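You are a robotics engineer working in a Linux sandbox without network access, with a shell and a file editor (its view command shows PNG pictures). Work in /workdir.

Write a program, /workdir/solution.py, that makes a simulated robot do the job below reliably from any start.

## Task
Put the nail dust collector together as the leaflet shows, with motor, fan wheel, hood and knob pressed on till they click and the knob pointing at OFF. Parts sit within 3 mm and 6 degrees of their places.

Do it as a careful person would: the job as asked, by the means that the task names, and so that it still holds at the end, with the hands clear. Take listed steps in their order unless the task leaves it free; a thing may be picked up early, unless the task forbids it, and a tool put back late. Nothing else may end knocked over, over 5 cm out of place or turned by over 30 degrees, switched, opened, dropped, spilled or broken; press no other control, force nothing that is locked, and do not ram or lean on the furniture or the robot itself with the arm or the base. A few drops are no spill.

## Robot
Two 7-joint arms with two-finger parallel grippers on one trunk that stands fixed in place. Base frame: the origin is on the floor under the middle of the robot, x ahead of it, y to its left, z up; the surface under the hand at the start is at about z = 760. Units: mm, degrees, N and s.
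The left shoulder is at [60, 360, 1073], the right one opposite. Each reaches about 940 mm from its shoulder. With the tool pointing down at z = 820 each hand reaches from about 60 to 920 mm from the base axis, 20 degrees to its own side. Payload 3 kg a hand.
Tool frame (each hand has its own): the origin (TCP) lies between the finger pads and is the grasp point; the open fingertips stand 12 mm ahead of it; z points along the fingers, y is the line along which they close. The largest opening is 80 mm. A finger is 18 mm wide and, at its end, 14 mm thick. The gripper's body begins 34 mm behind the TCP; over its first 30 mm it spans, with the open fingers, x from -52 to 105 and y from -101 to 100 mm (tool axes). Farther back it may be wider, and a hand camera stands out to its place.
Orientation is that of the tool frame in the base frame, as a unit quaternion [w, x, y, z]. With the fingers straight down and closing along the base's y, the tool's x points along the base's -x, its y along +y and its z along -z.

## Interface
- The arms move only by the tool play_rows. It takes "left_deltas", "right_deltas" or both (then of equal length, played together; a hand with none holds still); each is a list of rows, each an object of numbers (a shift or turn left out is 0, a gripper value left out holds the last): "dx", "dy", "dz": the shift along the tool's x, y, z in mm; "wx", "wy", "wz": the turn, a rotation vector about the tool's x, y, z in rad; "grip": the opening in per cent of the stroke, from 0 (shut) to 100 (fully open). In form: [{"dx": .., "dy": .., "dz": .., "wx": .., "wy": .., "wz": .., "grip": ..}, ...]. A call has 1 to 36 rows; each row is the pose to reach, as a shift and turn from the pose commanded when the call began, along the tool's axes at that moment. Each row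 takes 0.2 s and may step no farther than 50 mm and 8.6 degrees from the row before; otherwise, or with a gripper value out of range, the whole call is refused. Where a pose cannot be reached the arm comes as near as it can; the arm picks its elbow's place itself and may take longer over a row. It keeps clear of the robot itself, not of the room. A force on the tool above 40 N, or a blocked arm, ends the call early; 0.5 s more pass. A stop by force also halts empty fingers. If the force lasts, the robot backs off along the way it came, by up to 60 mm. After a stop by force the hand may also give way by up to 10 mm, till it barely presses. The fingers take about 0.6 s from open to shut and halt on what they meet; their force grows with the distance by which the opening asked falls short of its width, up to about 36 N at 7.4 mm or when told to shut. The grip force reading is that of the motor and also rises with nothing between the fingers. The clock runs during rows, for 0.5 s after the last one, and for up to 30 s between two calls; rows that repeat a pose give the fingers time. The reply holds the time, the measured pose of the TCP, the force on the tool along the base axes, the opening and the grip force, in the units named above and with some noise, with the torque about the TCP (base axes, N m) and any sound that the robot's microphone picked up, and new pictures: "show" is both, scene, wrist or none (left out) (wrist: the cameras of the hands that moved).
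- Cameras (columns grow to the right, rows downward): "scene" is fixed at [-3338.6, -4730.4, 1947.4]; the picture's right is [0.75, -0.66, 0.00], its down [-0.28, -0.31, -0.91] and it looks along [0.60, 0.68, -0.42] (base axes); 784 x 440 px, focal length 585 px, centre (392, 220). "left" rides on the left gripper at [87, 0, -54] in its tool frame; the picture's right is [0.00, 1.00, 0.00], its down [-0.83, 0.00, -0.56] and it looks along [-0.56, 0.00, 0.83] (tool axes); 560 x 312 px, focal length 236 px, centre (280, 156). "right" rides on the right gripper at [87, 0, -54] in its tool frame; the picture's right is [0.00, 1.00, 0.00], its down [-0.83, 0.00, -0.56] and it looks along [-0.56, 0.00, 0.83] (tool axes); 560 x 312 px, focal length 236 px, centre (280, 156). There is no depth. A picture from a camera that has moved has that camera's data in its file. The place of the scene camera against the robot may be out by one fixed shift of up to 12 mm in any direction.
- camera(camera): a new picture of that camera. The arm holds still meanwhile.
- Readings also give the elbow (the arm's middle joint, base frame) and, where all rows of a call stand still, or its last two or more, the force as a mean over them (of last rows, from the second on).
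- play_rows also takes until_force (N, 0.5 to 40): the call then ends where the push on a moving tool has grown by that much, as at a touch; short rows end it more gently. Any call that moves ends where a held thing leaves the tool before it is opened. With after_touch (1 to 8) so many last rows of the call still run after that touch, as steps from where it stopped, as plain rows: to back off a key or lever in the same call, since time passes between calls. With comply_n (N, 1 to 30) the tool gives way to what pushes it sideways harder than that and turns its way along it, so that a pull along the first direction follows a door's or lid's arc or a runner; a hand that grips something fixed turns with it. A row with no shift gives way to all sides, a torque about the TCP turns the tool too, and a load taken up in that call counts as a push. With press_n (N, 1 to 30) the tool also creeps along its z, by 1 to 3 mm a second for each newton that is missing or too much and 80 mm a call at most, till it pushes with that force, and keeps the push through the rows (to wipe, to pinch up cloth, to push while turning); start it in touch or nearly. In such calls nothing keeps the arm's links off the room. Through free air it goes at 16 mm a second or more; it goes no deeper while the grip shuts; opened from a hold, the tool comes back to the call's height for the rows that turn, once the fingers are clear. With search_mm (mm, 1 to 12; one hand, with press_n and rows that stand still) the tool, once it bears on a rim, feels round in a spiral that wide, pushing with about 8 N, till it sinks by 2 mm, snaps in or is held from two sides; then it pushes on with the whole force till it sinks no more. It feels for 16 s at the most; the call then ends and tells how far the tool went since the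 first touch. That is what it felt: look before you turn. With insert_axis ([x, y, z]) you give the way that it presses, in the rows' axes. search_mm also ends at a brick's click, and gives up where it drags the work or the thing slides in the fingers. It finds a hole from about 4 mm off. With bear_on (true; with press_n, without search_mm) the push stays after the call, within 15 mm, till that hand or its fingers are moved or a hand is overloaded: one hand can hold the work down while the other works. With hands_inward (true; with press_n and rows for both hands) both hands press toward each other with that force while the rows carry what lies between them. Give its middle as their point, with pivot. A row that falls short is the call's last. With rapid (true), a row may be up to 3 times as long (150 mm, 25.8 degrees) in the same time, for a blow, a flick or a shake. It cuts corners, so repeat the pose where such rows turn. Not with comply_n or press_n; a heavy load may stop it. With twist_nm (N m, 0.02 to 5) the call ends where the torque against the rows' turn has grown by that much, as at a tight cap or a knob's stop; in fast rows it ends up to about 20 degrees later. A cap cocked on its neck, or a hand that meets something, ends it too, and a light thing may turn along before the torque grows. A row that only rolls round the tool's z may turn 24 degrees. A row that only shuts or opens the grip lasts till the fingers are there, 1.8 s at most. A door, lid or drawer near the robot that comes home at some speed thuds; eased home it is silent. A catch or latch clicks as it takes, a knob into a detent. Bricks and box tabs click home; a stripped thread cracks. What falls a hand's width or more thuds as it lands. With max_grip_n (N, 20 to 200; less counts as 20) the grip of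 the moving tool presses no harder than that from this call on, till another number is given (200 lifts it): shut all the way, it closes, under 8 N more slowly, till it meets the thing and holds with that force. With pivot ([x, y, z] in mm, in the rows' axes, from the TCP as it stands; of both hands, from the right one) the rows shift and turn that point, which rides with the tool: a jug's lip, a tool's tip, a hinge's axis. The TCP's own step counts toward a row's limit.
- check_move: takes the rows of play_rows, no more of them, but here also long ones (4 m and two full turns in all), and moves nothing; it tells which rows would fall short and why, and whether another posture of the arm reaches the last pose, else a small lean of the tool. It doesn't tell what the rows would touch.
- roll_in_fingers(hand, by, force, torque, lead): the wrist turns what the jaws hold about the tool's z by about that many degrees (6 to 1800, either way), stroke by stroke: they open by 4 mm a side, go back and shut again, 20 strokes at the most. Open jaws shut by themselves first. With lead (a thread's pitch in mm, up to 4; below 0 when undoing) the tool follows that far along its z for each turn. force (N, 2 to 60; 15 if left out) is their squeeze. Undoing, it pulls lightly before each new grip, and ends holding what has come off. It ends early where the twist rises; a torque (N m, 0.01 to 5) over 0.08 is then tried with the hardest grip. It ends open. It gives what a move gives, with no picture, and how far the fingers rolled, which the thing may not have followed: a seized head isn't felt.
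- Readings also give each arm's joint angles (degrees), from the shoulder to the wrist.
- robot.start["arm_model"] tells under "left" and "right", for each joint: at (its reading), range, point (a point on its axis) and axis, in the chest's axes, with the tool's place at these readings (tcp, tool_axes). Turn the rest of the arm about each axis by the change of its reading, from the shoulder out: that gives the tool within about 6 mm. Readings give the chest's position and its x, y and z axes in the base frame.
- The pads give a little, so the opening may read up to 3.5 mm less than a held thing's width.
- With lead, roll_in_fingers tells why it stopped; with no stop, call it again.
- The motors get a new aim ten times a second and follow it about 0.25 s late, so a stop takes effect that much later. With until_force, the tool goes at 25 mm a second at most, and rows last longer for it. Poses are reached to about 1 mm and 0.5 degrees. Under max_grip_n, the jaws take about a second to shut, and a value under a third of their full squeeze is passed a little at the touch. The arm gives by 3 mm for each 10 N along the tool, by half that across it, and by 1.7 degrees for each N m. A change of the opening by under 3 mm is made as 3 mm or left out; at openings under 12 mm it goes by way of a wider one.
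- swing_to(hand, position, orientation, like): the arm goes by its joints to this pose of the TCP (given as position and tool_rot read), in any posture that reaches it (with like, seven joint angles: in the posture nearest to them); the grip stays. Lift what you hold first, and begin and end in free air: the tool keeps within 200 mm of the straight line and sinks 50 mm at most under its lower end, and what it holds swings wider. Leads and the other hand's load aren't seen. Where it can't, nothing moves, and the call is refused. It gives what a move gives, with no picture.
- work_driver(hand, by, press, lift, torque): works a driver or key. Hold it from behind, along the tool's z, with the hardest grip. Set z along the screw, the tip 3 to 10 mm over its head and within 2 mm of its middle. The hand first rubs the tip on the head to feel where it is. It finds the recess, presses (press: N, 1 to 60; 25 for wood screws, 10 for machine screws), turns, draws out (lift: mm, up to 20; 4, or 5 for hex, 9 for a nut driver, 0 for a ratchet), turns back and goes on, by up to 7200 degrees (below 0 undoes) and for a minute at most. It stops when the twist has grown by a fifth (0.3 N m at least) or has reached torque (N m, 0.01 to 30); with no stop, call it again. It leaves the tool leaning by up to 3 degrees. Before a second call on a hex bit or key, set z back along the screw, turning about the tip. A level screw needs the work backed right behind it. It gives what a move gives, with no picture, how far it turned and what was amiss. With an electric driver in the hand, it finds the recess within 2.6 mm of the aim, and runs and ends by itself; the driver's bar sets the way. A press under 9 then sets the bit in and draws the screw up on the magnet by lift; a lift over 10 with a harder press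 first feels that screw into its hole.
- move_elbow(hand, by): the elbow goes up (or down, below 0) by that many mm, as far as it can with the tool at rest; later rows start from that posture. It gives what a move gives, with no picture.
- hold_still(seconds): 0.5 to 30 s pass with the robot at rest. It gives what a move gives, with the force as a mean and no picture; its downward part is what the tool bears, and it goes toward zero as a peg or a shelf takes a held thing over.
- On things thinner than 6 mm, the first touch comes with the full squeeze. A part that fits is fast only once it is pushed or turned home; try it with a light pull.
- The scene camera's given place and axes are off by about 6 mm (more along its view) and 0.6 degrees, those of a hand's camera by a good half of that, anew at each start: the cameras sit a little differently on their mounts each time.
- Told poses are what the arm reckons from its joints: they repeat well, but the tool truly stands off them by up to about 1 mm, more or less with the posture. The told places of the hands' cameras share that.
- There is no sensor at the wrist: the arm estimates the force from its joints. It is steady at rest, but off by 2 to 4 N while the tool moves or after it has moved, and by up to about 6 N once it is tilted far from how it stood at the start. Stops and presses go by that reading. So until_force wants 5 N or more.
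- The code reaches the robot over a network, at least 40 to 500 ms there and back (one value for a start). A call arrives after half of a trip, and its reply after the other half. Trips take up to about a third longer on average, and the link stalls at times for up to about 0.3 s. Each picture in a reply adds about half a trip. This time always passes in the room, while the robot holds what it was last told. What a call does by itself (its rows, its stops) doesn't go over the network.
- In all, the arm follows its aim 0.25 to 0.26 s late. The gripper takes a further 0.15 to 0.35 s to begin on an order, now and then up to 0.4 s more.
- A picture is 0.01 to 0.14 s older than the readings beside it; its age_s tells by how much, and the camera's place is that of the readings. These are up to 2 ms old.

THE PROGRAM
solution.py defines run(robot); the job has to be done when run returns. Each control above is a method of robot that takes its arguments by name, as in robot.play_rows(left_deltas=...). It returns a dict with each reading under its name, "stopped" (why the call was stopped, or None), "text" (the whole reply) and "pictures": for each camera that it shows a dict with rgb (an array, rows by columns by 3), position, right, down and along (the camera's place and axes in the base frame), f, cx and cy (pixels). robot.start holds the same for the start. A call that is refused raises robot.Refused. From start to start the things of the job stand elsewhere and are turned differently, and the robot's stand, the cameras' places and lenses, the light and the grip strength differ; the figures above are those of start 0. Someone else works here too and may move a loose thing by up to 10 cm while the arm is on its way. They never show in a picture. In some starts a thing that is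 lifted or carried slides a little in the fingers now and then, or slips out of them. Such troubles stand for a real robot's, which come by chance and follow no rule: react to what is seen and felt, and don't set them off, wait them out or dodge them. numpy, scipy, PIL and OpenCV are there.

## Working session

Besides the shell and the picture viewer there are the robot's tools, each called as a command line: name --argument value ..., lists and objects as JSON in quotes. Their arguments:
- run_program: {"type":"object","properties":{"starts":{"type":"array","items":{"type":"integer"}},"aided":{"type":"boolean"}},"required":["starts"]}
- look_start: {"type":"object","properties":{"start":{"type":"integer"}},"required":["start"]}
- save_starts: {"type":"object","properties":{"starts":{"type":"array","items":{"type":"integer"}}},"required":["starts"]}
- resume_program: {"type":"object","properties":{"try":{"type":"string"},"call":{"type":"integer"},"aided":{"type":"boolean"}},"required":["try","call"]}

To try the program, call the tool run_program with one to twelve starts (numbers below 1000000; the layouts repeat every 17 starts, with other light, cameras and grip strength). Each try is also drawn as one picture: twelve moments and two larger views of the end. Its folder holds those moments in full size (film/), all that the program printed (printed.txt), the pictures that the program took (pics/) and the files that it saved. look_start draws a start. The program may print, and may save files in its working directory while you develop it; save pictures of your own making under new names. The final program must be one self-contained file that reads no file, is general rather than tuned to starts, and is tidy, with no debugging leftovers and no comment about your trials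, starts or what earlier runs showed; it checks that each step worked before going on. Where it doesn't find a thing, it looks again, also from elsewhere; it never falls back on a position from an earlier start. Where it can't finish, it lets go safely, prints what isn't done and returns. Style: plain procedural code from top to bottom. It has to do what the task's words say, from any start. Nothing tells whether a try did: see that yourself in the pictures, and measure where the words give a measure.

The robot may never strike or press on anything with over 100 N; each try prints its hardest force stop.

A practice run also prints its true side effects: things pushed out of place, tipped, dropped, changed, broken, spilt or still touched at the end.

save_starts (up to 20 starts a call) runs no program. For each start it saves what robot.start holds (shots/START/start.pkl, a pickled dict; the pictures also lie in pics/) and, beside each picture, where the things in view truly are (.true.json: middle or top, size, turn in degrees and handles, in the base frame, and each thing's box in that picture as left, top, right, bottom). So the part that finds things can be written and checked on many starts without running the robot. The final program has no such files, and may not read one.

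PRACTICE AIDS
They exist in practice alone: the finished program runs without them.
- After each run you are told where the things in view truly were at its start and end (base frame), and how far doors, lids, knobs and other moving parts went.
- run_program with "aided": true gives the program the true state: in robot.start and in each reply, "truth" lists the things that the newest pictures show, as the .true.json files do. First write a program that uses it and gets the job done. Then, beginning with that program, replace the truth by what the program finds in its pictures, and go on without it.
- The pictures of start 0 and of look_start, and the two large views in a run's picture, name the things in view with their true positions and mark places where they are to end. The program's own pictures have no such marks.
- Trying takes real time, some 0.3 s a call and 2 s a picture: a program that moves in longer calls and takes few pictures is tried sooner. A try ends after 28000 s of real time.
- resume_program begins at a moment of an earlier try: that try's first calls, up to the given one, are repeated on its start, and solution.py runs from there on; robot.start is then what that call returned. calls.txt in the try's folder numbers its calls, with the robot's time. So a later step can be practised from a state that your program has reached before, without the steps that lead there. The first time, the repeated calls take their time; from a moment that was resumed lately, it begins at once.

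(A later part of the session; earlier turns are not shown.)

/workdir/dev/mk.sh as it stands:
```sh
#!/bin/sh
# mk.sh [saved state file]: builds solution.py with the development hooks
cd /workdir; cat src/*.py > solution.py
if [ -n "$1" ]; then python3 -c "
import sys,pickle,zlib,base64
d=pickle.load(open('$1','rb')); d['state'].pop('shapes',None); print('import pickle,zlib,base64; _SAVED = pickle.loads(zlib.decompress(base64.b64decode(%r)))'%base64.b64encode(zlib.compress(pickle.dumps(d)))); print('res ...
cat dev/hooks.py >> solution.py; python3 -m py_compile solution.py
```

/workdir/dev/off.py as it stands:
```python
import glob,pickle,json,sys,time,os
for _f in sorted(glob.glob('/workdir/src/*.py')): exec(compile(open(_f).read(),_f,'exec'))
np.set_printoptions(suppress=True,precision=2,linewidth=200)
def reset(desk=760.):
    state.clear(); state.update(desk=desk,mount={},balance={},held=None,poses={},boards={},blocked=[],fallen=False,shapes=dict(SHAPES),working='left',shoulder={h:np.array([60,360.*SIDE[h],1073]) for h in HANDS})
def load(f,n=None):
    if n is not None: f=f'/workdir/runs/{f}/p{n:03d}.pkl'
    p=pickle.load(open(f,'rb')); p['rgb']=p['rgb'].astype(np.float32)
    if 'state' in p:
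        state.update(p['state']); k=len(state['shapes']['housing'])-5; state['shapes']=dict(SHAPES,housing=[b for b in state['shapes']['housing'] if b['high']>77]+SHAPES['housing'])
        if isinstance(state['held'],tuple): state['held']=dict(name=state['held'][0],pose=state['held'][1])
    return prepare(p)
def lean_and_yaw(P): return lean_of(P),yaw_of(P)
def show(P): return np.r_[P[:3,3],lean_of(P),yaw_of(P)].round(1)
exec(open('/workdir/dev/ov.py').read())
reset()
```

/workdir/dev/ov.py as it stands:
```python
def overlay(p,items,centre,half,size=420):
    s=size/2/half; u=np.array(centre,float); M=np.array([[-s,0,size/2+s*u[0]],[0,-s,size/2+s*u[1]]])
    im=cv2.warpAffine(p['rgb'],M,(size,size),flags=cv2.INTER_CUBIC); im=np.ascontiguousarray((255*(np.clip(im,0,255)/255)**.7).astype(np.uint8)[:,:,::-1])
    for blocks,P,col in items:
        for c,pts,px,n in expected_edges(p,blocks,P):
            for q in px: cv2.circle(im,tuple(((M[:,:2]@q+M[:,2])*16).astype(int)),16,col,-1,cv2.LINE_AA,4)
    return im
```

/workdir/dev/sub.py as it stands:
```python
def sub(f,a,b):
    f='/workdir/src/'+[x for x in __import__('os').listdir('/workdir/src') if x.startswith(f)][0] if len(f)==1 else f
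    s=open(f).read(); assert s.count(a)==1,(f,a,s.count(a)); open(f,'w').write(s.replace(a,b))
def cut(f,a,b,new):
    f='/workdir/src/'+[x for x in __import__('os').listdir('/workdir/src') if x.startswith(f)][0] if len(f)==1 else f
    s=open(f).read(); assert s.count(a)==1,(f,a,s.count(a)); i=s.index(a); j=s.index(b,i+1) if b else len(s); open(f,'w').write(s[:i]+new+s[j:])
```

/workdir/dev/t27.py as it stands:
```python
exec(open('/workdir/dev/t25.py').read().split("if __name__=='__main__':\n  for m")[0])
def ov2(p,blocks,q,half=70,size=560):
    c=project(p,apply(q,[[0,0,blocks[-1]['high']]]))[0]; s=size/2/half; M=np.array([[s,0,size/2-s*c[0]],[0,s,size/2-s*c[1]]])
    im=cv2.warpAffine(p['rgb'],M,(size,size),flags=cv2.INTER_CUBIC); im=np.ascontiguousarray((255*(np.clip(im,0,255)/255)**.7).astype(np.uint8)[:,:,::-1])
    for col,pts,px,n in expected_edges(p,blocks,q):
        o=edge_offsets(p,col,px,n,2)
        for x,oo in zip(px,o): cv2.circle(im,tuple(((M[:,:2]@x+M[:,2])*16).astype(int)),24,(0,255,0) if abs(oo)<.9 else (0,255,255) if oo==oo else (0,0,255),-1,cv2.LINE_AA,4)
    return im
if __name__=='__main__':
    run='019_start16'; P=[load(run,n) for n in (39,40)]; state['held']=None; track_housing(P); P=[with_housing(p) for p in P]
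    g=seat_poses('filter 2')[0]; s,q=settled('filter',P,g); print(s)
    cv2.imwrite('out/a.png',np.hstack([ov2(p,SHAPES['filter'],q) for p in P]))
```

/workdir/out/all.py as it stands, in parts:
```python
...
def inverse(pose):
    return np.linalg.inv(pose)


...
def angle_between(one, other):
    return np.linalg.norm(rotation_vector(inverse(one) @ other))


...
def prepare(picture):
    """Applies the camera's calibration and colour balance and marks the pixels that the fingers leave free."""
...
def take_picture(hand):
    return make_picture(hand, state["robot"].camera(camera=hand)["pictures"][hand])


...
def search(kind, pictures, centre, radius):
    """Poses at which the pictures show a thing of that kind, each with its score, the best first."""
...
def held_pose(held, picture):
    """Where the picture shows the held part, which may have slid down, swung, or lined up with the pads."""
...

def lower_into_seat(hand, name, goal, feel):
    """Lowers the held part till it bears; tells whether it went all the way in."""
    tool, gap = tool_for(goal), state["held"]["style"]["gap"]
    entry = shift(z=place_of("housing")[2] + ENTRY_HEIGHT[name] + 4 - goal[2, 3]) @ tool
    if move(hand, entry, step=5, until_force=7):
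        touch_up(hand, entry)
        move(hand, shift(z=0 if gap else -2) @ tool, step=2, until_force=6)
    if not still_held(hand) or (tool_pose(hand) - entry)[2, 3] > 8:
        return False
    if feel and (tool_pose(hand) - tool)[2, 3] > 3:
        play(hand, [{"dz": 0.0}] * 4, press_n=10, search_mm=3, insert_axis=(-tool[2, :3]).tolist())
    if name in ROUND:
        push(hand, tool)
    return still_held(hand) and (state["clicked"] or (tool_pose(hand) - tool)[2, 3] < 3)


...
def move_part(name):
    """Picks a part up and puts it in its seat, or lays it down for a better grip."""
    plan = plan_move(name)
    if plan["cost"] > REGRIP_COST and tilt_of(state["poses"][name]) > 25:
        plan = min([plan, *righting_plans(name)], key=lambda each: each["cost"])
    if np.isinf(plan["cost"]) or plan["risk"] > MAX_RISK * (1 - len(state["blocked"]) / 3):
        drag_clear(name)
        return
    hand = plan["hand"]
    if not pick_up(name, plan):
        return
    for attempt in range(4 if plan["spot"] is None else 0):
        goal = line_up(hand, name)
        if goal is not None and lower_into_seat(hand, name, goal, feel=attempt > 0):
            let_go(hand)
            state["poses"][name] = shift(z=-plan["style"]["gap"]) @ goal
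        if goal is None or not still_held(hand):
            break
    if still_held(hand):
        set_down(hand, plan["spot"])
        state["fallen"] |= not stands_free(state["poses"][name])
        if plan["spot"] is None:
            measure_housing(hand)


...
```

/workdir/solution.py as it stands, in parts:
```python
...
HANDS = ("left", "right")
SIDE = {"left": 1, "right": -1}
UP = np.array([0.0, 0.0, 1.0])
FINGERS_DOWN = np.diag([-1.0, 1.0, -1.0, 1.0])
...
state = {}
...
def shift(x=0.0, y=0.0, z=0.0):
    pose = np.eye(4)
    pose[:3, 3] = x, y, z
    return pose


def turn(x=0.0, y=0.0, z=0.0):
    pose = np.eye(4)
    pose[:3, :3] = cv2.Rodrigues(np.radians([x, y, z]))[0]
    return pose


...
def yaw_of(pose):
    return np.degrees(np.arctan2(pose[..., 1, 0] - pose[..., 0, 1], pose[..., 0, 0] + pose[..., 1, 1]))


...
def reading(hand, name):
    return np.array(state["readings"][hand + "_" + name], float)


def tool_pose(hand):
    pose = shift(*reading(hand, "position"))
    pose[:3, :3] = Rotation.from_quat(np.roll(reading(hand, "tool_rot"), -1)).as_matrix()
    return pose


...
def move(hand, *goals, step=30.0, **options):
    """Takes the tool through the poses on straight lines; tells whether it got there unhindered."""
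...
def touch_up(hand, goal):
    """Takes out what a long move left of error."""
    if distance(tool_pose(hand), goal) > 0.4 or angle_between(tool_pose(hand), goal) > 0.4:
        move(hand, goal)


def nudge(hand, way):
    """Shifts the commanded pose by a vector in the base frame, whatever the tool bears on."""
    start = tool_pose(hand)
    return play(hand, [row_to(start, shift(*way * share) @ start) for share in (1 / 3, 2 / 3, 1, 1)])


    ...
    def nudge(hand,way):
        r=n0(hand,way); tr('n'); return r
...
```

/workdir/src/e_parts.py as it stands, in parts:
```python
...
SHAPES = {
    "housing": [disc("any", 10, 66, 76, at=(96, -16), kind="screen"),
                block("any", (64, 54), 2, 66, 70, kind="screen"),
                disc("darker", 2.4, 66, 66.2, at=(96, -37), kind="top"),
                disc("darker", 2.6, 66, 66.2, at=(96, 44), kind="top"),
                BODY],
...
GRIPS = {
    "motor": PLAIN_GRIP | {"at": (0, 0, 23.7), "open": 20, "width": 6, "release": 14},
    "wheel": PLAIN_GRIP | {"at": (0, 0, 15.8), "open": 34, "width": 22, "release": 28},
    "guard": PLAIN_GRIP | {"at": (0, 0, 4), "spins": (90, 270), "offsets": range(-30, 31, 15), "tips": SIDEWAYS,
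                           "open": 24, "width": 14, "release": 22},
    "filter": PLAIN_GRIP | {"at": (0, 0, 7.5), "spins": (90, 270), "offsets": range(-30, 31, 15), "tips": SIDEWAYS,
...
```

```bash
cd /workdir && cat src/*.py > solution.py && cat >> solution.py <<'EOF'

def run(robot):
    state.update(robot=robot, readings=dict(robot.start), clicked=False, desk=764, poses={}, shoulder={h:np.array([60,360.*SIDE[h],1073]) for h in HANDS})
    h='right'
    def tr(tag):
        r=robot.camera(camera=h)
        print(tag, reading(h,'position'), yaw_of(tool_pose(h)@FINGERS_DOWN), reading(h,'wrist_force'), state['clicked'], [(t['centre'],t['yaw'],t.get('tilt')) for t in r['truth'] if t['name'].startswith(('speed','dust collector h'))])
        return r
    tr('start')
    T=shift(819.3,-138.3,860.8)@turn(10,-14.9)@turn(z=34)@FINGERS_DOWN
    move(h,T,step=5,until_force=7); touch_up(h,T); tr('entry')
    for k in range(4):
        nudge(h,-2*UP); tr('n')
EOF
```

```text
(no output)
```

resume_program --try "036_start1712" --call 237 --aided true

```text
start 1712: the program ran to its end; ended at 520 s after 12 calls; force stops 0; side effects: dc knob is still touched; picture: runs/038_start1712/film.png
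truly, at the start (base frame, mm): dust collector housing middle [749.0, -113.0, 801.0], turned -6.0 degrees; fan guard middle [879.0, 222.0, 780.0], turned -11.0 degrees; filter cassette middle [610.0, -480.0, 780.0], turned 27.0 degrees; filter cassette middle [738.0, -505.0, 780.0], turned -162.0 degrees; fan motor middle [742.0, 44.0, 786.0], turned 69.0 degrees; fan wheel middle [832.0, 32.0, 779.0], turned -106.0 degrees; grille hood middle [703.0, -319.0, 786.0], turned -52.0 degrees; speed knob middle [750.0, 116.0, 777.0], turned -16.0 degrees; blue parts board middle [696.0, -394.0, 766.0], turned -104.0 degrees; cotton pad middle [846.0, -489.0, 767.0], its own corners [[823.0, -454.0, 766.0], [812.0, -502.0, 766.0], [869.0, -524.0, 766.0], [880.0, -475.0, 766.0]], 100% lying open; cotton pad middle [829.0, -556.0, 766.0], its own corners [[800.0, -525.0, 766.0], [798.0, -576.0, 766.0], [858.0, -587.0, 766.0], [860.0, -536.0, 766.0]], 100% lying open; teal parts board middle [815.0, 118.0, 769.0], turned -106.0 degrees
truly, at the end (base frame, mm): dust collector housing middle [750.0, -113.0, 801.0], turned -6.0 degrees; fan guard middle [728.0, -110.0, 824.0], turned -6.0 degrees; filter cassette middle [763.0, -114.0, 831.0], turned 174.0 degrees; fan motor middle [728.0, -111.0, 788.0], turned 65.0 degrees; fan wheel middle [728.0, -111.0, 804.0], turned -76.0 degrees; grille hood middle [728.0, -111.0, 846.0], turned -6.0 degrees; speed knob middle [822.0, -136.0, 843.0], turned -10.0 degrees; gel brush middle [857.0, -271.0, 767.0], turned -107.0 degrees; gel brush middle [889.0, -280.0, 767.0], turned -103.0 degrees; practice nail middle [967.0, -47.0, 774.0], turned -107.0 degrees; gel brush middle [922.0, -289.0, 767.0], turned -104.0 degrees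; pink gel pot middle [1005.0, -217.0, 772.0], turned -105.0 degrees; red polish pot middle [985.0, -295.0, 772.0], turned -105.0 degrees; practice nail middle [988.0, 35.0, 774.0], turned -101.0 degrees; teal parts board middle [815.0, 118.0, 769.0], turned -106.0 degrees; pink gel pot lid middle [1061.0, -236.0, 767.0], turned -105.0 degrees
truly, parts that move: acetone pump slides from 0 (shut) to 8 (open) mm: -0 at the start, -0 to -0 on the way, -0 at the end
start [ 820.2 -138.8  872.2] 34.00937109299441 [1.5 1.6 1. ] False [([750.0, -113.0, 801.0], -6.0, 0), ([823.0, -137.0, 863.0], -6.0, 0)]
entry [ 819.6 -137.7  861.5] 34.0433162812321 [1.1 1.2 0. ] False [([750.0, -113.0, 801.0], -6.0, 0), ([822.0, -136.0, 852.0], -6.0, 0)]
n [ 819.5 -138.   859.8] 34.0433162812321 [0.9 1.  0.3] False [([750.0, -113.0, 801.0], -6.0, 0), ([822.0, -136.0, 850.0], -6.0, 0)]
n [ 819.6 -138.3  857.6] 34.0433162812321 [ 1.2  1.2 -0.1] False [([750.0, -113.0, 801.0], -6.0, 0), ([822.0, -136.0, 845.0], -10.0, 1)]
n [ 819.6 -138.2  855.6] 34.154270526816276 [0.1 0.8 1.4] False [([750.0, -113.0, 801.0], -6.0, 0), ([822.0, -136.0, 843.0], -10.0, 1)]
n [ 819.7 -138.2  855.4] 34.154270526816276 [-0.3  0.7  4.1] False [([750.0, -113.0, 801.0], -6.0, 0), ([822.0, -136.0, 843.0], -10.0, 1)]
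```

```bash
cd /workdir && ls runs/038_start1712/pics; cat > dev/t53.py <<'EOF'
exec(open('/workdir/dev/t27.py').read().split("if __name__=='__main__':\n    run")[0])
from PIL import Image
p0=load('036_start1712',59); held=dict(state['held']); held['style']=GRIPS['knob']; ims=[]
for f in sorted(glob.glob('runs/038_start1712/pics/*right.json')):
    j=json.load(open(f)); told=shift(*j['position']); told[:3,:3]=Rotation.from_matrix(np.c_[j['right'],j['down'],j['along']]).as_matrix()
    p=prepare(dict(p0,rgb=np.array(Image.open(f[:-4]+'png').convert('RGB'),np.float32),told=told,tool=told@inverse(p0['told'])@p0['tool']))
    q=held_pose(held,p); print(f[-14:],show(p['tool']),show(p['tool']@q)); ims.append(ov2(p,SHAPES['knob'],p['tool']@q,55,330))
cv2.imwrite('out/a.png',np.hstack(ims[-4:]))
EOF
python3 dev/t53.py; sed -n '/===== guard/,/===== filter/p' runs/036_start1712/log.txt | cut -c1-220 | sed -n '14,70p'; grep -n -A3 -B3 "> look_around" runs/036_start1710/log.txt | cut -c1-150
```

```text
275_right.json
275_right.png
278_right.json
278_right.png
280_right.json
280_right.png
282_right.json
282_right.png
284_right.json
284_right.png
286_right.json
286_right.png
275_right.json [ 820.1 -138.8  872.3  -92.1  133.4   35.2] [ 822.7 -136.9  855.4    0.1    0.2   -5.7]
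278_right.json [ 819.9 -138.2  861.3  -89.4  134.9   33. ] [ 822.7 -136.3  844.5   -0.    -0.2   -4.9]
280_right.json [ 819.5 -138.5  859.5  -89.3  135.    32.9] [ 822.2 -136.7  842.7   -0.    -0.2   -4.3]
282_right.json [ 819.6 -138.7  857.5  -89.2  135.    32.9] [ 822.  -136.9  838.1   -0.1   -0.2   -7.9]
284_right.json [ 819.5 -138.5  855.8  -89.6  134.8   33.1] [ 822.  -136.7  836.3   -0.1   -0.2   -8.2]
286_right.json [ 819.5 -138.4  855.6  -89.4  134.8   32.9] [ 822.  -136.6  836.2   -0.    -0.3   -7.6]
    < settled (0.74, [879.1, 220.9, 771.3, -10.3, 3.0, -10.8]) 0.1s
  < look_closely ((0.74, [879.1, 220.9, 771.4, -10.3, 3.1, -10.8]), (0.74, [879.1, 220.9, 771.3, -10.3, 3.0, -10.8])) 0.9s
< measure None [879.1, 220.9, 771.4, -10.3, 3.1, -10.8] ERR None 0.9s
> move_part guard
  > plan_move guard
  < plan_move {cost:26.08, risk:17.27, hand:left, grip:[-3.1, -1.2, 22.7, 5.9, -15.0, -90.8], spot:None} 0.2s
  > pick_up guard {cost:26.08, risk:17.27, hand:left, grip:[-3.1, -1.2, 22.7, 5.9, -15.0, -90.8], spot:None}
    #110 t=250.4 play_ l n=3 p (818.30, 138.20, 902.90) F (-1.80, 1.00, 0.10) w 49.90
    #111 t=253.8 play_ l n=14 p (847.20, 132.90, 902.50) F (-1.50, -0.80, 0.00) w 49.90
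    #112 t=259.7 play_ l n=27 until_force=12 p (870.90, 225.30, 819.40) F (-1.10, -1.50, -0.10) w 49.90
    #113 pic31 left [870.9, 225.3, 819.4, -7.1, -12.8, -100.4] q [10.0, 64.0, -2.0, 59.0, 9.0, 44.0, -97.0]
    fit (pic31) moved [-1.0, -0.6, 0.0, 0.0, -0.0, -0.1] [0.39]
    #114 t=261.5 play_ l n=3 p (870.90, 225.40, 819.40) F (-1.20, -1.50, 0.00) w 24.00
    #115 t=263.6 play_ l n=8 until_force=7 p (877.20, 224.70, 794.30) F (0.20, -1.00, 1.40) w 24.00
    #116 t=265.0 play_ l n=3 p (877.10, 224.80, 794.10) F (0.00, -0.50, 1.80) w 13.40
    #117 t=266.4 play_ l n=4 p (876.90, 223.60, 820.00) F (-1.10, 0.00, -1.40) w 13.00
  < pick_up True 0.1s
  > line_up left guard
    #118 t=268.0 play_ l n=5 p (852.90, 130.60, 885.30) F (-0.70, -1.10, -0.90) w 13.00
    #119 t=271.1 play_ l n=13 p (723.60, -110.20, 876.80) F (-0.40, 0.50, -2.30) w 13.00
    > look_at_held left
      #120 pic32 left [723.6, -110.2, 876.8, 4.5, -15.5, -96.7] q [44.0, 59.0, -12.0, 59.0, -4.0, 53.0, -56.0]
      held moved [0.2, 1.0, -0.3, -5.9, 0.0, 0.4]
    < look_at_held pic32 ERR None 0.7s
    > track_housing (pic32)
      fit (pic32) moved [0.1, 0.0, -0.2, -0.0, 0.0, -0.0] [0.73]
    < track_housing True 0.0s
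  < line_up None [727.3, -110.7, 762.9, 0.0, 0.0, -5.7] ERR None 0.7s
  > set_down left None
    > look_at_held left
      #121 pic33 left [723.6, -110.2, 876.8, 4.5, -15.5, -96.7] q [44.0, 59.0, -12.0, 59.0, -4.0, 53.0, -56.0]
      held moved [-0.1, -0.0, 0.1, -0.0, 0.0, 0.0]
    < look_at_held pic33 ERR None 0.7s
    #122 t=276.9 play_ l n=36 until_force=6 p (723.50, -112.00, 846.50) F (-0.50, -0.50, -0.80) w 13.20 STOP stopped in row 18 (left hand): the force on the tool changed by as much as was asked; the commanded pose now li
    > let_go left
      #123 t=278.4 play_ l n=3 p (723.80, -110.90, 846.60) F (-0.40, 0.20, -0.50) w 22.00
      #124 t=279.8 play_ l n=4 p (723.40, -110.80, 869.00) F (-0.90, -1.80, -1.20) w 22.00
      #125 t=281.0 play_ l n=3 p (723.50, -110.70, 903.00) F (0.50, -2.10, -0.60) w 22.00
    < let_go None 0.0s
  < set_down None 0.7s
  > measure_housing left
    #126 t=283.0 play_ l n=7 p (694.60, -88.20, 991.90) F (-0.20, -0.20, -0.50) w 22.00
    #127 t=284.9 play_ l n=3 p (694.60, -88.20, 991.70) F (-0.20, -0.20, -0.50) w 80.10
    #128 pic34 left [694.6, -88.2, 991.7, -0.0, 0.0, -100.1] q [39.0, 51.0, -6.0, 53.0, 5.0, 76.0, -67.0]
    #129 t=289.2 play_ l n=18 p (695.70, -87.80, 992.80) F (-0.60, -0.30, 0.30) w 80.10
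    #130 pic35 left [695.7, -87.8, 992.8, -0.1, -0.2, 0.0] q [47.0, 52.0, -22.0, 53.0, 18.0, 77.0, 29.0]
    > track_housing (pic34, pic35)
      fit (pic34, pic35) moved [-0.3, -0.6, 0.0, -0.0, 0.0, 0.1] [0.85, 0.85]
    < track_housing True 0.0s
  < measure_housing None 0.1s
< move_part None 1.9s
> measure left guard
  > look_closely left guard [727.5, -111.4, 824.0, -0.2, -5.8, -6.9] True
    #131 t=291.0 play_ l n=5 p (699.90, -92.50, 952.30) F (1.20, 0.90, -0.10) w 80.10
    #132 pic36 left [699.9, -92.5, 952.3, -0.1, 0.2, -0.6] q [46.0, 56.0, -21.0, 52.0, 18.0, 75.0, 28.0]
    #133 t=295.3 play_ l n=18 p (701.20, -92.70, 952.80) F (-0.40, -0.70, -2.40) w 80.10
    #134 pic37 left [701.2, -92.7, 952.8, 0.3, -0.0, -99.8] q [38.0, 55.0, -5.0, 52.0, 4.0, 74.0, -66.0]
7-#7 pic2 right [446.2, -305.3, 1149.7, 0.2, 0.1, 8.1] q [16.0, -31.0, -6.0, 137.0, -3.0, 74.0, 3.0]
8-> sight wheel (pic1, pic2) [600.0, 0.0, 760.0] 850 least=0.25
9-< sight False 0.1s
10:> look_around wheel
11-  #8 t=20.8 play_ r n=9 p (379.40, -470.50, 1123.00) F (0.70, -0.80, -0.60) w 80.00
12-  #9 t=24.5 play_ l n=15 p (380.10, 136.50, 1149.30) F (-0.20, 1.70, -1.90) w 80.00
13-  #10 pic3 left [380.1, 136.5, 1149.3, -0.1, 0.1, -34.8] q [-4.0, -36.0, 31.0, 136.0, 19.0, 77.0, -17.0]
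```

View /workdir/out/a.png

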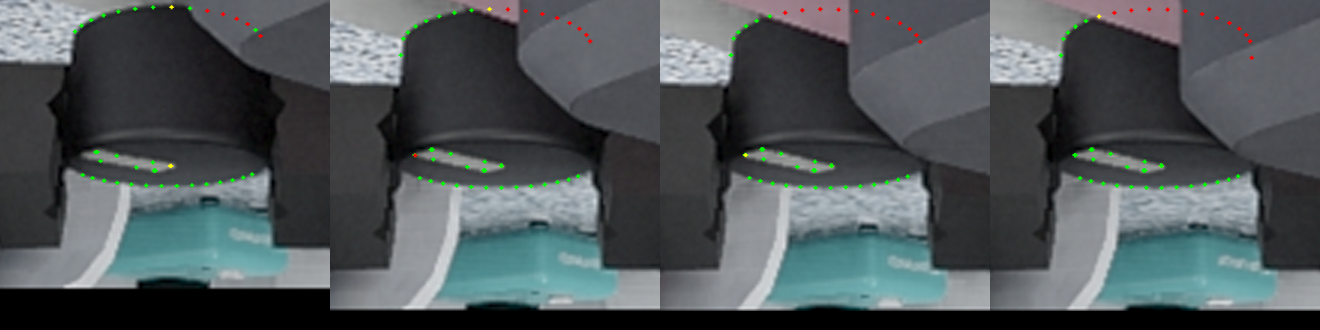

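```bash
cd /workdir && cat > dev/t54.py <<'EOF'
import glob,re,ast,numpy as np
exec(open('/workdir/dev/off.py').read())
n=0
for f in sorted(glob.glob('runs/0[1-9]*_start*/log.txt')):
    part=None; tip=0; first=False
    for l in open(f):
        m=re.search(r'> pick_up (\w+).*grip:(\[.*?\])',l)
        if m:
            part=m[1]; g=ast.literal_eval(m[2]); G=turn(*g[3:5])@turn(z=g[5])@FINGERS_DOWN; tip=np.degrees(np.arcsin(G[2,1])); first=True
        m=re.search(r'held moved (\[.*\])',l)
        if m:
            v=np.array(ast.literal_eval(m[1])); n+=first
            if (np.abs(v[:3]).max()>2 or np.abs(v[3:]).max()>2.5 or first and 2<abs(tip)<40) and f[5:8] not in ('027','034','028','029','030','031','032','033','026','025','024','023','022'): print(f[5:-8],part,'tip %.0f'%tip,first,v)
            first=False
print(n)
EOF
python3 dev/t54.py
```

```text
018_start14 guard tip 0 False [-0.7 -0.1  6.5 -0.   0.   0.1]
018_start7 wheel tip 0 True [ 0.1 -0.1  2.2  0.  -0.  -0. ]
018_start9 guard tip 5 True [ 0.1  0.5 -1.  -3.4 -0.2 -0.1]
019_start11 filter tip 0 True [-0.  -0.3  7.9  0.  -0.   0.1]
019_start11 filter tip 0 True [-0.1  0.1  3.5 -0.  -0.   0.4]
019_start13 filter tip -0 True [ 1.  -0.1  3.5  0.   0.  -0.2]
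019_start16 filter tip -10 True [-0.2  0.6 -0.3 -0.4  0.  -0.1]
019_start5 guard tip -0 True [ 0.7 -0.1  3.3 -0.   0.1 -0.1]
019_start5 filter tip -0 True [ 1.2 -0.5  7.4  0.  -0.1  0.1]
019_start7 hood tip 5 True [ 0.3 -0.2  0.1 -0.3  0.1  0.1]
020_start12 guard tip 15 True [-0.3  0.2 -1.   0.   0.1  0.6]
020_start14 filter tip 0 True [ 0.  -0.3 10.2  0.  -0.  -0.1]
020_start14 filter tip 5 True [-0.5 -0.5  0.  -0.6  0.  -0.3]
020_start16 filter tip -10 True [-0.1  0.1 -0.9 -0.2  0.   0.1]
020_start8 filter tip 5 True [-0.2 -0.  -0.2 -0.4  0.  -0.1]
020_start8 filter tip 0 True [-0.2 -0.   5.   0.   0.2  0.4]
020_start9 guard tip 5 True [-0.1  0.  -0.8 -1.2 -0.1 -0.1]
020_start9 filter tip 0 True [-0.1  0.   8.1 -0.  -0.   0. ]
021_start120 guard tip 5 True [-0.6  0.3 -0.4  0.2 -0.1 -0. ]
021_start122 filter tip -5 True [-0.3  0.5  0.3 -1.   0.  -0.2]
021_start123 guard tip -5 True [-0.3 -1.2 -0.7  4.2 -0.1 -0.2]
021_start123 filter tip 0 True [-0.4 -0.5  5.2  0.  -0.  -0.2]
021_start125 hood tip 0 False [ 0.1  0.3  7.  -0.   0.1  0. ]
021_start126 hood tip 5 True [ 0.1 -0.3  0.1 -0.3  0.   0.1]
021_start129 filter tip 0 True [-1.1 -0.1  3.1  0.   0.   0.1]
021_start130 hood tip 0 True [-0.3 -0.1  7.  -0.   0.  -0.2]
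035_start1701 guard tip 5 True [-0.2 -0.1 -0.5 -1.3  0.1 -0.1]
035_start1703 guard tip 0 True [-0.3 -0.1  0.9 -0.  -3.4 -0.1]
035_start1703 filter tip -5 True [-0.3  0.3  0.1  0.9  0.   0.2]
035_start1703 filter tip 5 True [-0.3 -0.7 -0.3  0.   0.1  0.5]
035_start1704 motor tip 0 True [-0.   0.1  2.3 -0.   0.   0. ]
035_start1705 filter tip 0 True [-0.  -0.3  4.2  0.   0.   0.2]
035_start1707 hood tip 5 True [ 0.  -0.1  0.4 -0.4  0.   0.1]
036_start1708 filter tip 5 True [-0.2 -0.  -0.3 -1.1  0.   0.4]
036_start1709 guard tip 5 True [-0.3 -0.1 -0.7 -1.5 -0.  -0.1]
036_start1712 guard tip 15 True [ 0.2  1.  -0.3 -5.9  0.   0.4]
036_start1712 hood tip 0 True [0.1 0.1 6.4 0.  0.1 0.1]
036_start1713 hood tip 0 True [ 2.5  0.   3.9 -0.   3.9  0.3]
036_start1714 filter tip 5 True [-0.3 -0.3  0.6 -0.8  0.1 -0.4]
036_start1715 guard tip 0 True [-0.3  0.   2.6 -0.   0.2 -0.1]
036_start1715 filter tip 0 True [-0.3 -0.2  3.9 -0.  -0.  -0.1]
036_start1715 filter tip 0 True [ 1.  -0.1  2.4 -0.   0.   0.3]
440
```

```bash
cd /workdir && python3 - <<'EOF'
exec(open('dev/sub.py').read())
sub('h', '''def lower_into_seat(hand, name, goal, feel):
    """Lowers the held part till it bears; tells whether it went all the way in."""
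''', '''def has_turned(hand):
    """Tells whether the held part has turned in the fingers since the last look."""
    return angle_between(held_pose(state["held"], take_picture(hand)), state["held"]["pose"]) > 1.5


def lower_into_seat(hand, name, goal, attempt):
    """Lowers the held part till it bears, on later attempts feeling for the seat; tells whether it went all the way in."""
''')
sub('h', '''    if feel and (tool_pose(hand) - tool)[2, 3] > 3:
''', '''    if name == "knob" and attempt < 2 and has_turned(hand):
        return False
    if attempt > 0 and (tool_pose(hand) - tool)[2, 3] > 3:
''')
sub('h', 'lower_into_seat(hand, name, goal, feel=attempt > 0)', 'lower_into_seat(hand, name, goal, attempt)')
EOF
sh dev/mk.sh runs/036_start1712/before_knob.pk
```

```text
resume at call 222
```

resume_program --try "036_start1712" --call 222

```text
start 1712: the program ran to its end; ended at 545 s after 40 calls; force stops 0; side effects: none; picture: runs/039_start1712/film.png
truly, at the start (base frame, mm): dust collector housing middle [749.0, -113.0, 801.0], turned -6.0 degrees; fan guard middle [879.0, 222.0, 780.0], turned -11.0 degrees; filter cassette middle [610.0, -480.0, 780.0], turned 27.0 degrees; filter cassette middle [738.0, -505.0, 780.0], turned -162.0 degrees; fan motor middle [742.0, 44.0, 786.0], turned 69.0 degrees; fan wheel middle [832.0, 32.0, 779.0], turned -106.0 degrees; grille hood middle [703.0, -319.0, 786.0], turned -52.0 degrees; speed knob middle [750.0, 116.0, 777.0], turned -16.0 degrees; blue parts board middle [696.0, -394.0, 766.0], turned -104.0 degrees; cotton pad middle [846.0, -489.0, 767.0], its own corners [[823.0, -454.0, 766.0], [812.0, -502.0, 766.0], [869.0, -524.0, 766.0], [880.0, -475.0, 766.0]], 100%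 lying open; cotton pad middle [829.0, -556.0, 766.0], its own corners [[800.0, -525.0, 766.0], [798.0, -576.0, 766.0], [858.0, -587.0, 766.0], [860.0, -536.0, 766.0]], 100% lying open; teal parts board middle [815.0, 118.0, 769.0], turned -106.0 degrees
truly, at the end (base frame, mm): dust collector housing middle [747.0, -112.0, 801.0], turned -6.0 degrees; fan guard middle [725.0, -109.0, 824.0], turned -6.0 degrees; filter cassette middle [760.0, -113.0, 831.0], turned 174.0 degrees; fan motor middle [726.0, -110.0, 788.0], turned 65.0 degrees; fan wheel middle [726.0, -110.0, 804.0], turned -75.0 degrees; grille hood middle [726.0, -110.0, 846.0], turned -6.0 degrees; speed knob middle [820.0, -136.0, 837.0], turned -6.0 degrees
truly, parts that move: acetone pump slides from 0 (shut) to 8 (open) mm: -0 at the start, -0 to -0 on the way, -0 at the end
Fitted the motor.
Fitted the wheel.
Fitted the guard.
Fitted the filter 1.
Fitted the filter 2.
Fitted the hood.
Fitted the knob.
calls [262, 8] cpu 3
```

```bash
cd /workdir && sed -n '/> lower_into/,$p' runs/039_start1712/log.txt | cut -c1-170; sh dev/mk.sh
```

```text
  > lower_into_seat right knob [822.1, -136.6, 829.7, 0.0, 0.0, -6.0] 0
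    #240 t=514.0 play_ r n=4 until_force=7 p (819.00, -138.70, 860.50) F (0.90, 0.80, -0.40) w 26.80
    #241 t=515.0 play_ r n=2 p (819.10, -138.60, 859.00) F (0.50, 0.40, -0.20) w 26.80
    #242 t=516.4 play_ r n=9 until_force=6 p (819.10, -138.70, 857.30) F (0.50, 0.90, 0.40) w 26.80 STOP stopped in row 4 (right hand): the force on the tool changed by a
    #243 pic5 right [819.1, -138.7, 857.3, 9.6, -15.2, 32.7] q [18.0, 51.0, -2.0, 79.0, 12.0, 34.0, -25.0]
    held moved [1.2, 0.1, 2.0, 1.6, -0.0, 5.2]
  < lower_into_seat False [96.2, -16.1, 77.2, -0.1, -0.0, 0.3] 0.2s
  > line_up right knob
    #244 t=517.9 play_ r n=3 p (819.80, -138.90, 893.80) F (0.70, -0.10, 1.30) w 26.80
    #245 t=519.2 play_ r n=4 p (818.20, -138.30, 872.60) F (1.40, -0.30, 1.80) w 26.80
    > look_at_held right
      #246 pic6 right [818.2, -138.3, 872.6, 9.9, -15.1, 32.1] q [17.0, 49.0, -2.0, 79.0, 12.0, 35.0, -25.0]
      held moved [1.2, 0.1, 2.0, 1.7, -0.0, 5.4]
    < look_at_held pic6 ERR None 0.2s
    > track_housing (pic6)
      fit (pic6) moved [0.2, 0.3, 0.0, 0.0, -0.0, 0.0] [0.84]
    < track_housing True 0.0s
    #247 t=520.5 play_ r n=2 p (820.70, -138.80, 874.30) F (0.20, -0.60, 0.30) w 26.80
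    > look_at_held right
      #248 pic7 right [820.7, -138.8, 874.3, 11.2, -14.2, 37.9] q [15.0, 50.0, 0.0, 78.0, 12.0, 36.0, -31.0]
      held moved [0.1, -0.1, 0.2, -0.0, -0.0, -0.0]
    < look_at_held pic7 ERR None 0.2s
    > track_housing (pic7)
      fit (pic7) moved [-0.4, -0.3, 0.1, -0.0, -0.0, -0.1] [0.77]
    < track_housing True 0.0s
  < line_up [821.9, -136.7, 829.8, 0.0, 0.0, -6.0] [728.1, -110.8, 763.8, 0.0, 0.0, -6.0] ERR None 0.4s
  > lower_into_seat right knob [821.9, -136.7, 829.8, 0.0, 0.0, -6.0] 1
    #249 t=522.2 play_ r n=4 until_force=7 p (819.20, -138.60, 862.40) F (0.40, 1.00, 1.00) w 26.80
    #250 t=524.1 play_ r n=9 until_force=6 p (819.60, -138.70, 857.30) F (1.00, 1.00, 0.30) w 26.80 STOP stopped in row 7 (right hand): the force on the tool changed by a
    #251 pic8 right [819.6, -138.7, 857.3, 10.9, -14.0, 38.3] q [15.0, 51.0, 0.0, 78.0, 11.0, 35.0, -31.0]
    held moved [-0.0, 0.1, -0.1, 0.4, -0.0, 1.2]
    #252 t=527.1 play_ r n=4 press_n=10 search_mm=3 insert_axis=[0.3083555345849898, 0.0002466147752221803, 0.9512711513926823] p (819.10, -139.40, 850.20) F (1.80, 0.10,
    > push right [819.4, -138.7, 848.6, 11.1, -14.2, 38.0]
      #253 t=528.5 play_ r n=4 p (819.10, -139.40, 850.10) F (0.30, -0.30, 5.20) w 26.80
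      #254 t=529.9 play_ r n=4 p (819.10, -139.40, 850.00) F (-1.70, -1.00, 9.80) w 26.80
      #255 t=531.2 play_ r n=4 p (819.10, -139.30, 849.90) F (-3.80, -1.60, 14.30) w 26.80
      #256 t=532.6 play_ r n=4 p (819.10, -139.30, 849.80) F (-1.00, -0.30, 17.50) w 26.80
      #257 t=534.0 play_ r n=4 p (818.90, -139.40, 848.90) F (-2.90, -1.20, 21.20) w 26.80 HEARD snap : snap
      #258 t=535.4 play_ r n=4 p (818.90, -139.30, 848.90) F (1.30, -0.20, 2.70) w 26.80
    < push None 0.0s
  < lower_into_seat True [95.6, -16.6, 66.3, 0.1, -0.3, 0.2] 0.2s
  > let_go right
    #259 t=536.9 play_ r n=3 p (819.30, -139.80, 849.10) F (3.20, -0.60, 0.30) w 33.40
    #260 t=538.3 play_ r n=4 p (819.70, -139.60, 870.50) F (0.90, 0.90, 0.40) w 33.90
    #261 t=539.5 play_ r n=3 p (819.40, -139.50, 902.30) F (0.10, -0.50, 0.10) w 33.90
  < let_go None 0.0s
< move_part None 1.2s
#262 t=544.7 play_ r n=23 p (380.30, -469.60, 1123.60) F (0.90, 0.50, 0.30) w 33.90
```

run_program --starts '[1716,1721,52003,52004,52005,52006,52007,52008]'

```text
start 1716: the program ran to its end; ended at 1133 s after 382 calls; force stops 0; side effects: none; picture: runs/040_start1716/film.png
truly, at the start (base frame, mm): dust collector housing middle [771.0, 52.0, 801.0], turned 14.0 degrees; fan guard middle [858.0, 368.0, 784.0], turned -102.0 degrees; filter cassette middle [674.0, -308.0, 780.0], turned 109.0 degrees; filter cassette middle [826.0, -323.0, 780.0], turned 179.0 degrees; fan motor middle [739.0, 233.0, 786.0], turned -102.0 degrees; fan wheel middle [841.0, 229.0, 780.0], turned -102.0 degrees; grille hood middle [770.0, -170.0, 787.0], turned -90.0 degrees; speed knob middle [770.0, 345.0, 777.0], turned 162.0 degrees; blue parts board middle [750.0, -236.0, 766.0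], turned -90.0 degrees; cotton pad middle [938.0, -337.0, 767.0], its own corners [[904.0, -312.0, 766.0], [911.0, -362.0, 766.0], [972.0, -363.0, 766.0], [965.0, -313.0, 766.0]], 100% lying open; cotton pad middle [943.0, -268.0, 767.0], its own corners [[914.0, -238.0, 766.0], [912.0, -288.0, 766.0], [972.0, -299.0, 766.0], [974.0, -249.0, 766.0]], 100% lying open; instrument tray middle [932.0, -485.0, 778.0], turned -94.0 degrees
truly, at the end (base frame, mm): dust collector housing middle [771.0, 52.0, 801.0], turned 14.0 degrees; grille hood middle [750.0, 46.0, 847.0], turned 14.0 degrees; speed knob middle [847.0, 55.0, 838.0], turned 15.0 degrees
truly, parts that move: acetone pump slides from 0 (shut) to 8 (open) mm: -0 at the start, -0 to -0 on the way, -0 at the end
Fitted the motor.
Fitted the wheel.
Fitted the guard.
Fitted the filter 2.
Fitted the filter 1.
Fitted the hood.
Fitted the knob.
calls [382, 94] cpu 302

start 1721: the program ran to its end; ended at 597 s after 244 calls; force stops 0; side effects: none; picture: runs/040_start1721/film.png
truly, at the start (base frame, mm): dust collector housing middle [669.0, -307.0, 801.0], turned -121.0 degrees; fan guard middle [836.0, -39.0, 784.0], turned -121.0 degrees; filter cassette middle [407.0, -573.0, 780.0], turned -113.0 degrees; filter cassette middle [531.0, -670.0, 780.0], turned 74.0 degrees; fan motor middle [697.0, -109.0, 786.0], turned 163.0 degrees; fan wheel middle [796.0, -165.0, 780.0], turned -18.0 degrees; grille hood middle [514.0, -482.0, 787.0], turned -7.0 degrees; speed knob middle [740.0, -24.0, 778.0], turned 170.0 degrees; blue parts board middle [510.0, -559.0, 766.0], turned -125.0 degrees
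truly, at the end (base frame, mm): dust collector housing middle [669.0, -306.0, 801.0], turned -121.0 degrees; fan guard middle [681.0, -288.0, 825.0], turned 59.0 degrees; fan motor middle [680.0, -288.0, 788.0], turned 161.0 degrees; fan wheel middle [680.0, -288.0, 804.0], turned -17.0 degrees; grille hood middle [680.0, -288.0, 847.0], turned -121.0 degrees; speed knob middle [617.0, -362.0, 838.0], turned -120.0 degrees; blue parts board middle [510.0, -559.0, 766.0], turned -125.0 degrees
truly, parts that move: acetone pump slides from 0 (shut) to 8 (open) mm: -0 at the start, -0 to -0 on the way, -0 at the end; pink curing lamp sixty second button slides from 0 (shut) to 3 (open) mm: -0 at the start, -0 to -0 on the way, -0 at the end; pink curing lamp thirty second button slides from 0 (shut) to 3 (open) mm: -0 at the start, -0 to -0 on the way, -0 at the end; pink curing lamp ten second button slides from 0 (shut) to 3 (open) mm: -0 at the start, -0 to -0 on the way, -0 at the end
Fitted the motor.
Fitted the wheel.
Fitted the guard.
Fitted the filter 1.
Fitted the filter 2.
Fitted the hood.
Fitted the knob.
calls [244, 56] cpu 69

start 52003: the program ran to its end; ended at 635 s after 300 calls; force stops 0; side effects: none; picture: runs/040_start52003/film.png
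truly, at the start (base frame, mm): dust collector housing middle [699.0, -30.0, 797.0], turned 13.0 degrees; fan guard middle [741.0, 343.0, 779.0], turned -174.0 degrees; filter cassette middle [644.0, -396.0, 776.0], turned 0.0 degrees; filter cassette middle [756.0, -399.0, 776.0], turned 65.0 degrees; fan motor middle [638.0, 168.0, 782.0], turned -94.0 degrees; fan wheel middle [732.0, 157.0, 776.0], turned 131.0 degrees; grille hood middle [729.0, -236.0, 783.0], turned 0.0 degrees; speed knob middle [642.0, 243.0, 774.0], turned -4.0 degrees; blue parts board middle [687.0, -308.0, 762.0], turned -90.0 degrees; teal parts board middle [705.0, 259.0, 766.0], turned -94.0 degrees; cotton pad middle [868.0, -344.0, 763.0], its own corners [[838.0, -314.0, 762.0], [837.0, -364.0, 762.0], [897.0, -373.0, 762.0], [898.0, -323.0, 762.0]], 100% lying open; cotton pad middle [865.0, -413.0, 763.0], its own corners [[830.0, -388.0, 762.0], [838.0, -438.0, 762.0], [899.0, -437.0, 762.0], [891.0, -387.0, 762.0]], 100% lying open; gel brush middle [834.0, -129.0, 764.0], turned -95.0 degrees
truly, at the end (base frame, mm): dust collector housing middle [699.0, -31.0, 797.0], turned 13.0 degrees; fan guard middle [677.0, -36.0, 821.0], turned -168.0 degrees; filter cassette middle [711.0, -29.0, 827.0], turned -168.0 degrees; grille hood middle [678.0, -36.0, 843.0], turned 13.0 degrees; speed knob middle [775.0, -30.0, 834.0], turned 13.0 degrees
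truly, parts that move: acetone pump slides from 0 (shut) to 8 (open) mm: -0 at the start, -0 to -0 on the way, -0 at the end
Fitted the motor.
Fitted the wheel.
Fitted the guard.
Fitted the filter 2.
Fitted the filter 1.
Fitted the hood.
Fitted the knob.
calls [300, 72] cpu 114

start 52004: the program ran to its end; ended at 596 s after 254 calls; force stops 0; side effects: none; picture: runs/040_start52004/film.png
truly, at the start (base frame, mm): dust collector housing middle [603.0, 246.0, 800.0], turned -64.0 degrees; fan guard middle [554.0, 616.0, 780.0], turned -71.0 degrees; filter cassette middle [696.0, -115.0, 779.0], turned 27.0 degrees; filter cassette middle [771.0, -109.0, 779.0], turned 16.0 degrees; fan motor middle [567.0, 394.0, 785.0], turned -127.0 degrees; fan wheel middle [646.0, 444.0, 778.0], turned -76.0 degrees; grille hood middle [742.0, 37.0, 785.0], turned 17.0 degrees; speed knob middle [577.0, 519.0, 776.0], turned -167.0 degrees; blue parts board middle [705.0, -36.0, 765.0], turned -74.0 degrees; teal parts board middle [589.0, 510.0, 768.0], turned -76.0 degrees
truly, at the end (base frame, mm): dust collector housing middle [602.0, 247.0, 800.0], turned -65.0 degrees; fan guard middle [592.0, 267.0, 823.0], turned -65.0 degrees; filter cassette middle [579.0, 298.0, 830.0], turned 115.0 degrees; filter cassette middle [608.0, 235.0, 830.0], turned -64.0 degrees; grille hood middle [593.0, 266.0, 846.0], turned -65.0 degrees; speed knob middle [620.0, 173.0, 836.0], turned -65.0 degrees; teal parts board middle [589.0, 510.0, 768.0], turned -76.0 degrees
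truly, parts that move: acetone pump slides from 0 (shut) to 8 (open) mm: -0 at the start, -0 to -0 on the way, -0 at the end
Fitted the motor.
Fitted the wheel.
Fitted the guard.
Fitted the filter 1.
Fitted the filter 2.
Fitted the hood.
Fitted the knob.
calls [254, 59] cpu 72

start 52005: the program ran to its end; ended at 505 s after 226 calls; force stops 0; side effects: none; picture: runs/040_start52005/film.png
truly, at the start (base frame, mm): dust collector housing middle [556.0, 324.0, 796.0], turned -154.0 degrees; fan guard middle [375.0, 654.0, 779.0], turned 34.0 degrees; filter cassette middle [619.0, 56.0, 775.0], turned -103.0 degrees; filter cassette middle [790.0, 96.0, 775.0], turned 46.0 degrees; fan motor middle [440.0, 421.0, 778.0], turned 57.0 degrees; fan wheel middle [486.0, 532.0, 775.0], turned 22.0 degrees; grille hood middle [692.0, 213.0, 782.0], turned 21.0 degrees; teal parts board middle [382.0, 568.0, 765.0], turned -55.0 degrees; practice nail middle [571.0, 644.0, 769.0], turned -55.0 degrees; practice nail middle [616.0, 571.0, 769.0], turned -61.0 degrees; practice nail middle [527.0, 716.0, 769.0], turned -55.0 degrees; practice nail middle [482.0, 788.0, 769.0], turned -55.0 degrees; gel brush middle [702.0, 336.0, 764.0], turned -60.0 degrees; gel brush middle [731.0, 354.0, 763.0], turned -57.0 degrees; blue parts board middle [670.0, 112.0, 761.0], turned -58.0 degrees; pink gel pot middle [765.0, 481.0, 767.0], turned -58.0 degrees
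truly, at the end (base frame, mm): dust collector housing middle [556.0, 324.0, 796.0], turned -154.0 degrees; fan guard middle [576.0, 334.0, 820.0], turned 26.0 degrees; filter cassette middle [606.0, 348.0, 826.0], turned -154.0 degrees; filter cassette middle [545.0, 319.0, 826.0], turned 25.0 degrees; grille hood middle [575.0, 333.0, 842.0], turned -154.0 degrees; speed knob middle [482.0, 306.0, 833.0], turned -155.0 degrees; teal parts board middle [382.0, 568.0, 765.0], turned -55.0 degrees
truly, parts that move: acetone pump slides from 0 (shut) to 8 (open) mm: -0 at the start, -0 to -0 on the way, -0 at the end; pink curing lamp ten second button slides from 0 (shut) to 3 (open) mm: -0 at the start, -0 to -0 on the way, -0 at the end; pink curing lamp thirty second button slides from 0 (shut) to 3 (open) mm: -0 at the start, -0 to -0 on the way, -0 at the end; pink curing lamp sixty second button slides from 0 (shut) to 3 (open) mm: -0 at the start, -0 to -0 on the way, -0 at the end
Fitted the motor.
Fitted the wheel.
Fitted the guard.
Fitted the filter 1.
Fitted the filter 2.
Fitted the hood.
Fitted the knob.
calls [226, 50] cpu 69

start 52006: the program ran to its end; ended at 591 s after 272 calls; force stops 0; side effects: none; picture: runs/040_start52006/film.png
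truly, at the start (base frame, mm): dust collector housing middle [665.0, 269.0, 798.0], turned -169.0 degrees; fan guard middle [580.0, 587.0, 779.0], turned 85.0 degrees; filter cassette middle [714.0, -141.0, 777.0], turned -16.0 degrees; filter cassette middle [822.0, -109.0, 777.0], turned 13.0 degrees; fan motor middle [597.0, 374.0, 783.0], turned 29.0 degrees; fan wheel middle [684.0, 427.0, 777.0], turned -75.0 degrees; grille hood middle [811.0, 102.0, 782.0], turned -63.0 degrees; speed knob middle [570.0, 457.0, 775.0], turned 15.0 degrees; blue parts board middle [760.0, -34.0, 763.0], turned -77.0 degrees; teal parts board middle [625.0, 492.0, 767.0], turned -75.0 degrees
truly, at the end (base frame, mm): dust collector housing middle [666.0, 269.0, 798.0], turned -170.0 degrees; fan guard middle [686.0, 273.0, 822.0], turned 10.0 degrees; filter cassette middle [721.0, 279.0, 828.0], turned 10.0 degrees; filter cassette middle [653.0, 267.0, 828.0], turned 10.0 degrees; fan wheel middle [687.0, 273.0, 801.0], turned -78.0 degrees; grille hood middle [687.0, 273.0, 844.0], turned -170.0 degrees; speed knob middle [589.0, 271.0, 835.0], turned -168.0 degrees; teal parts board middle [625.0, 492.0, 767.0], turned -75.0 degrees
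truly, parts that move: acetone pump slides from 0 (shut) to 8 (open) mm: -0 at the start, -0 to -0 on the way, -0 at the end
Fitted the motor.
Fitted the wheel.
Fitted the guard.
Fitted the filter 1.
Fitted the filter 2.
Fitted the hood.
Fitted the knob.
calls [272, 61] cpu 101

start 52007: the program ran to its end; ended at 554 s after 229 calls; force stops 0; side effects: none; picture: runs/040_start52007/film.png
truly, at the start (base frame, mm): dust collector housing middle [690.0, 256.0, 789.0], turned -76.0 degrees; fan guard middle [619.0, 563.0, 772.0], turned -76.0 degrees; filter cassette middle [692.0, -117.0, 768.0], turned -68.0 degrees; filter cassette middle [849.0, -98.0, 768.0], turned 119.0 degrees; fan motor middle [569.0, 416.0, 774.0], turned -152.0 degrees; fan wheel middle [679.0, 446.0, 768.0], turned 27.0 degrees; grille hood middle [704.0, 22.0, 775.0], turned 38.0 degrees; speed knob middle [540.0, 507.0, 766.0], turned -145.0 degrees; teal parts board middle [607.0, 496.0, 758.0], turned -76.0 degrees; blue parts board middle [756.0, -35.0, 754.0], turned -80.0 degrees; practice nail middle [825.0, 427.0, 763.0], turned -78.0 degrees; practice nail middle [804.0, 510.0, 763.0], turned -72.0 degrees
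truly, at the end (base frame, mm): dust collector housing middle [690.0, 256.0, 789.0], turned -76.0 degrees; fan guard middle [685.0, 277.0, 813.0], turned -76.0 degrees; filter cassette middle [693.0, 243.0, 819.0], turned 104.0 degrees; grille hood middle [684.0, 277.0, 835.0], turned -76.0 degrees; speed knob middle [692.0, 180.0, 826.0], turned -77.0 degrees
truly, parts that move: acetone pump slides from 0 (shut) to 8 (open) mm: -0 at the start, -0 to -0 on the way, -0 at the end; pink curing lamp ten second button slides from 0 (shut) to 3 (open) mm: -0 at the start, -0 to -0 on the way, -0 at the end
Fitted the motor.
Fitted the wheel.
Fitted the guard.
Fitted the filter 1.
Fitted the filter 2.
Fitted the hood.
Fitted the knob.
calls [229, 50] cpu 71

start 52008: the program ran to its end; ended at 633 s after 288 calls; force stops 0; side effects: none; picture: runs/040_start52008/film.png
truly, at the start (base frame, mm): dust collector housing middle [756.0, -81.0, 790.0], turned -102.0 degrees; fan guard middle [799.0, 287.0, 765.0], turned 70.0 degrees; filter cassette middle [605.0, -428.0, 769.0], turned -99.0 degrees; filter cassette middle [702.0, -454.0, 769.0], turned -16.0 degrees; fan motor middle [747.0, 95.0, 775.0], turned -104.0 degrees; fan wheel middle [844.0, 108.0, 768.0], turned 127.0 degrees; grille hood middle [695.0, -287.0, 775.0], turned 113.0 degrees; speed knob middle [763.0, 168.0, 766.0], turned -14.0 degrees; teal parts board middle [828.0, 172.0, 758.0], turned -104.0 degrees; blue parts board middle [685.0, -358.0, 755.0], turned -106.0 degrees
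truly, at the end (base frame, mm): dust collector housing middle [757.0, -80.0, 790.0], turned -101.0 degrees; grille hood middle [762.0, -59.0, 836.0], turned -101.0 degrees; speed knob middle [727.0, -150.0, 826.0], turned -103.0 degrees
truly, parts that move: acetone pump slides from 0 (shut) to 8 (open) mm: -0 at the start, -0 to -0 on the way, -0 at the end; pink curing lamp sixty second button slides from 0 (shut) to 3 (open) mm: -0 at the start, -0 to -0 on the way, -0 at the end
Fitted the motor.
Fitted the wheel.
Fitted the guard.
Fitted the filter 1.
Fitted the filter 2.
Fitted the hood.
Fitted the knob.
calls [288, 64] cpu 74
```

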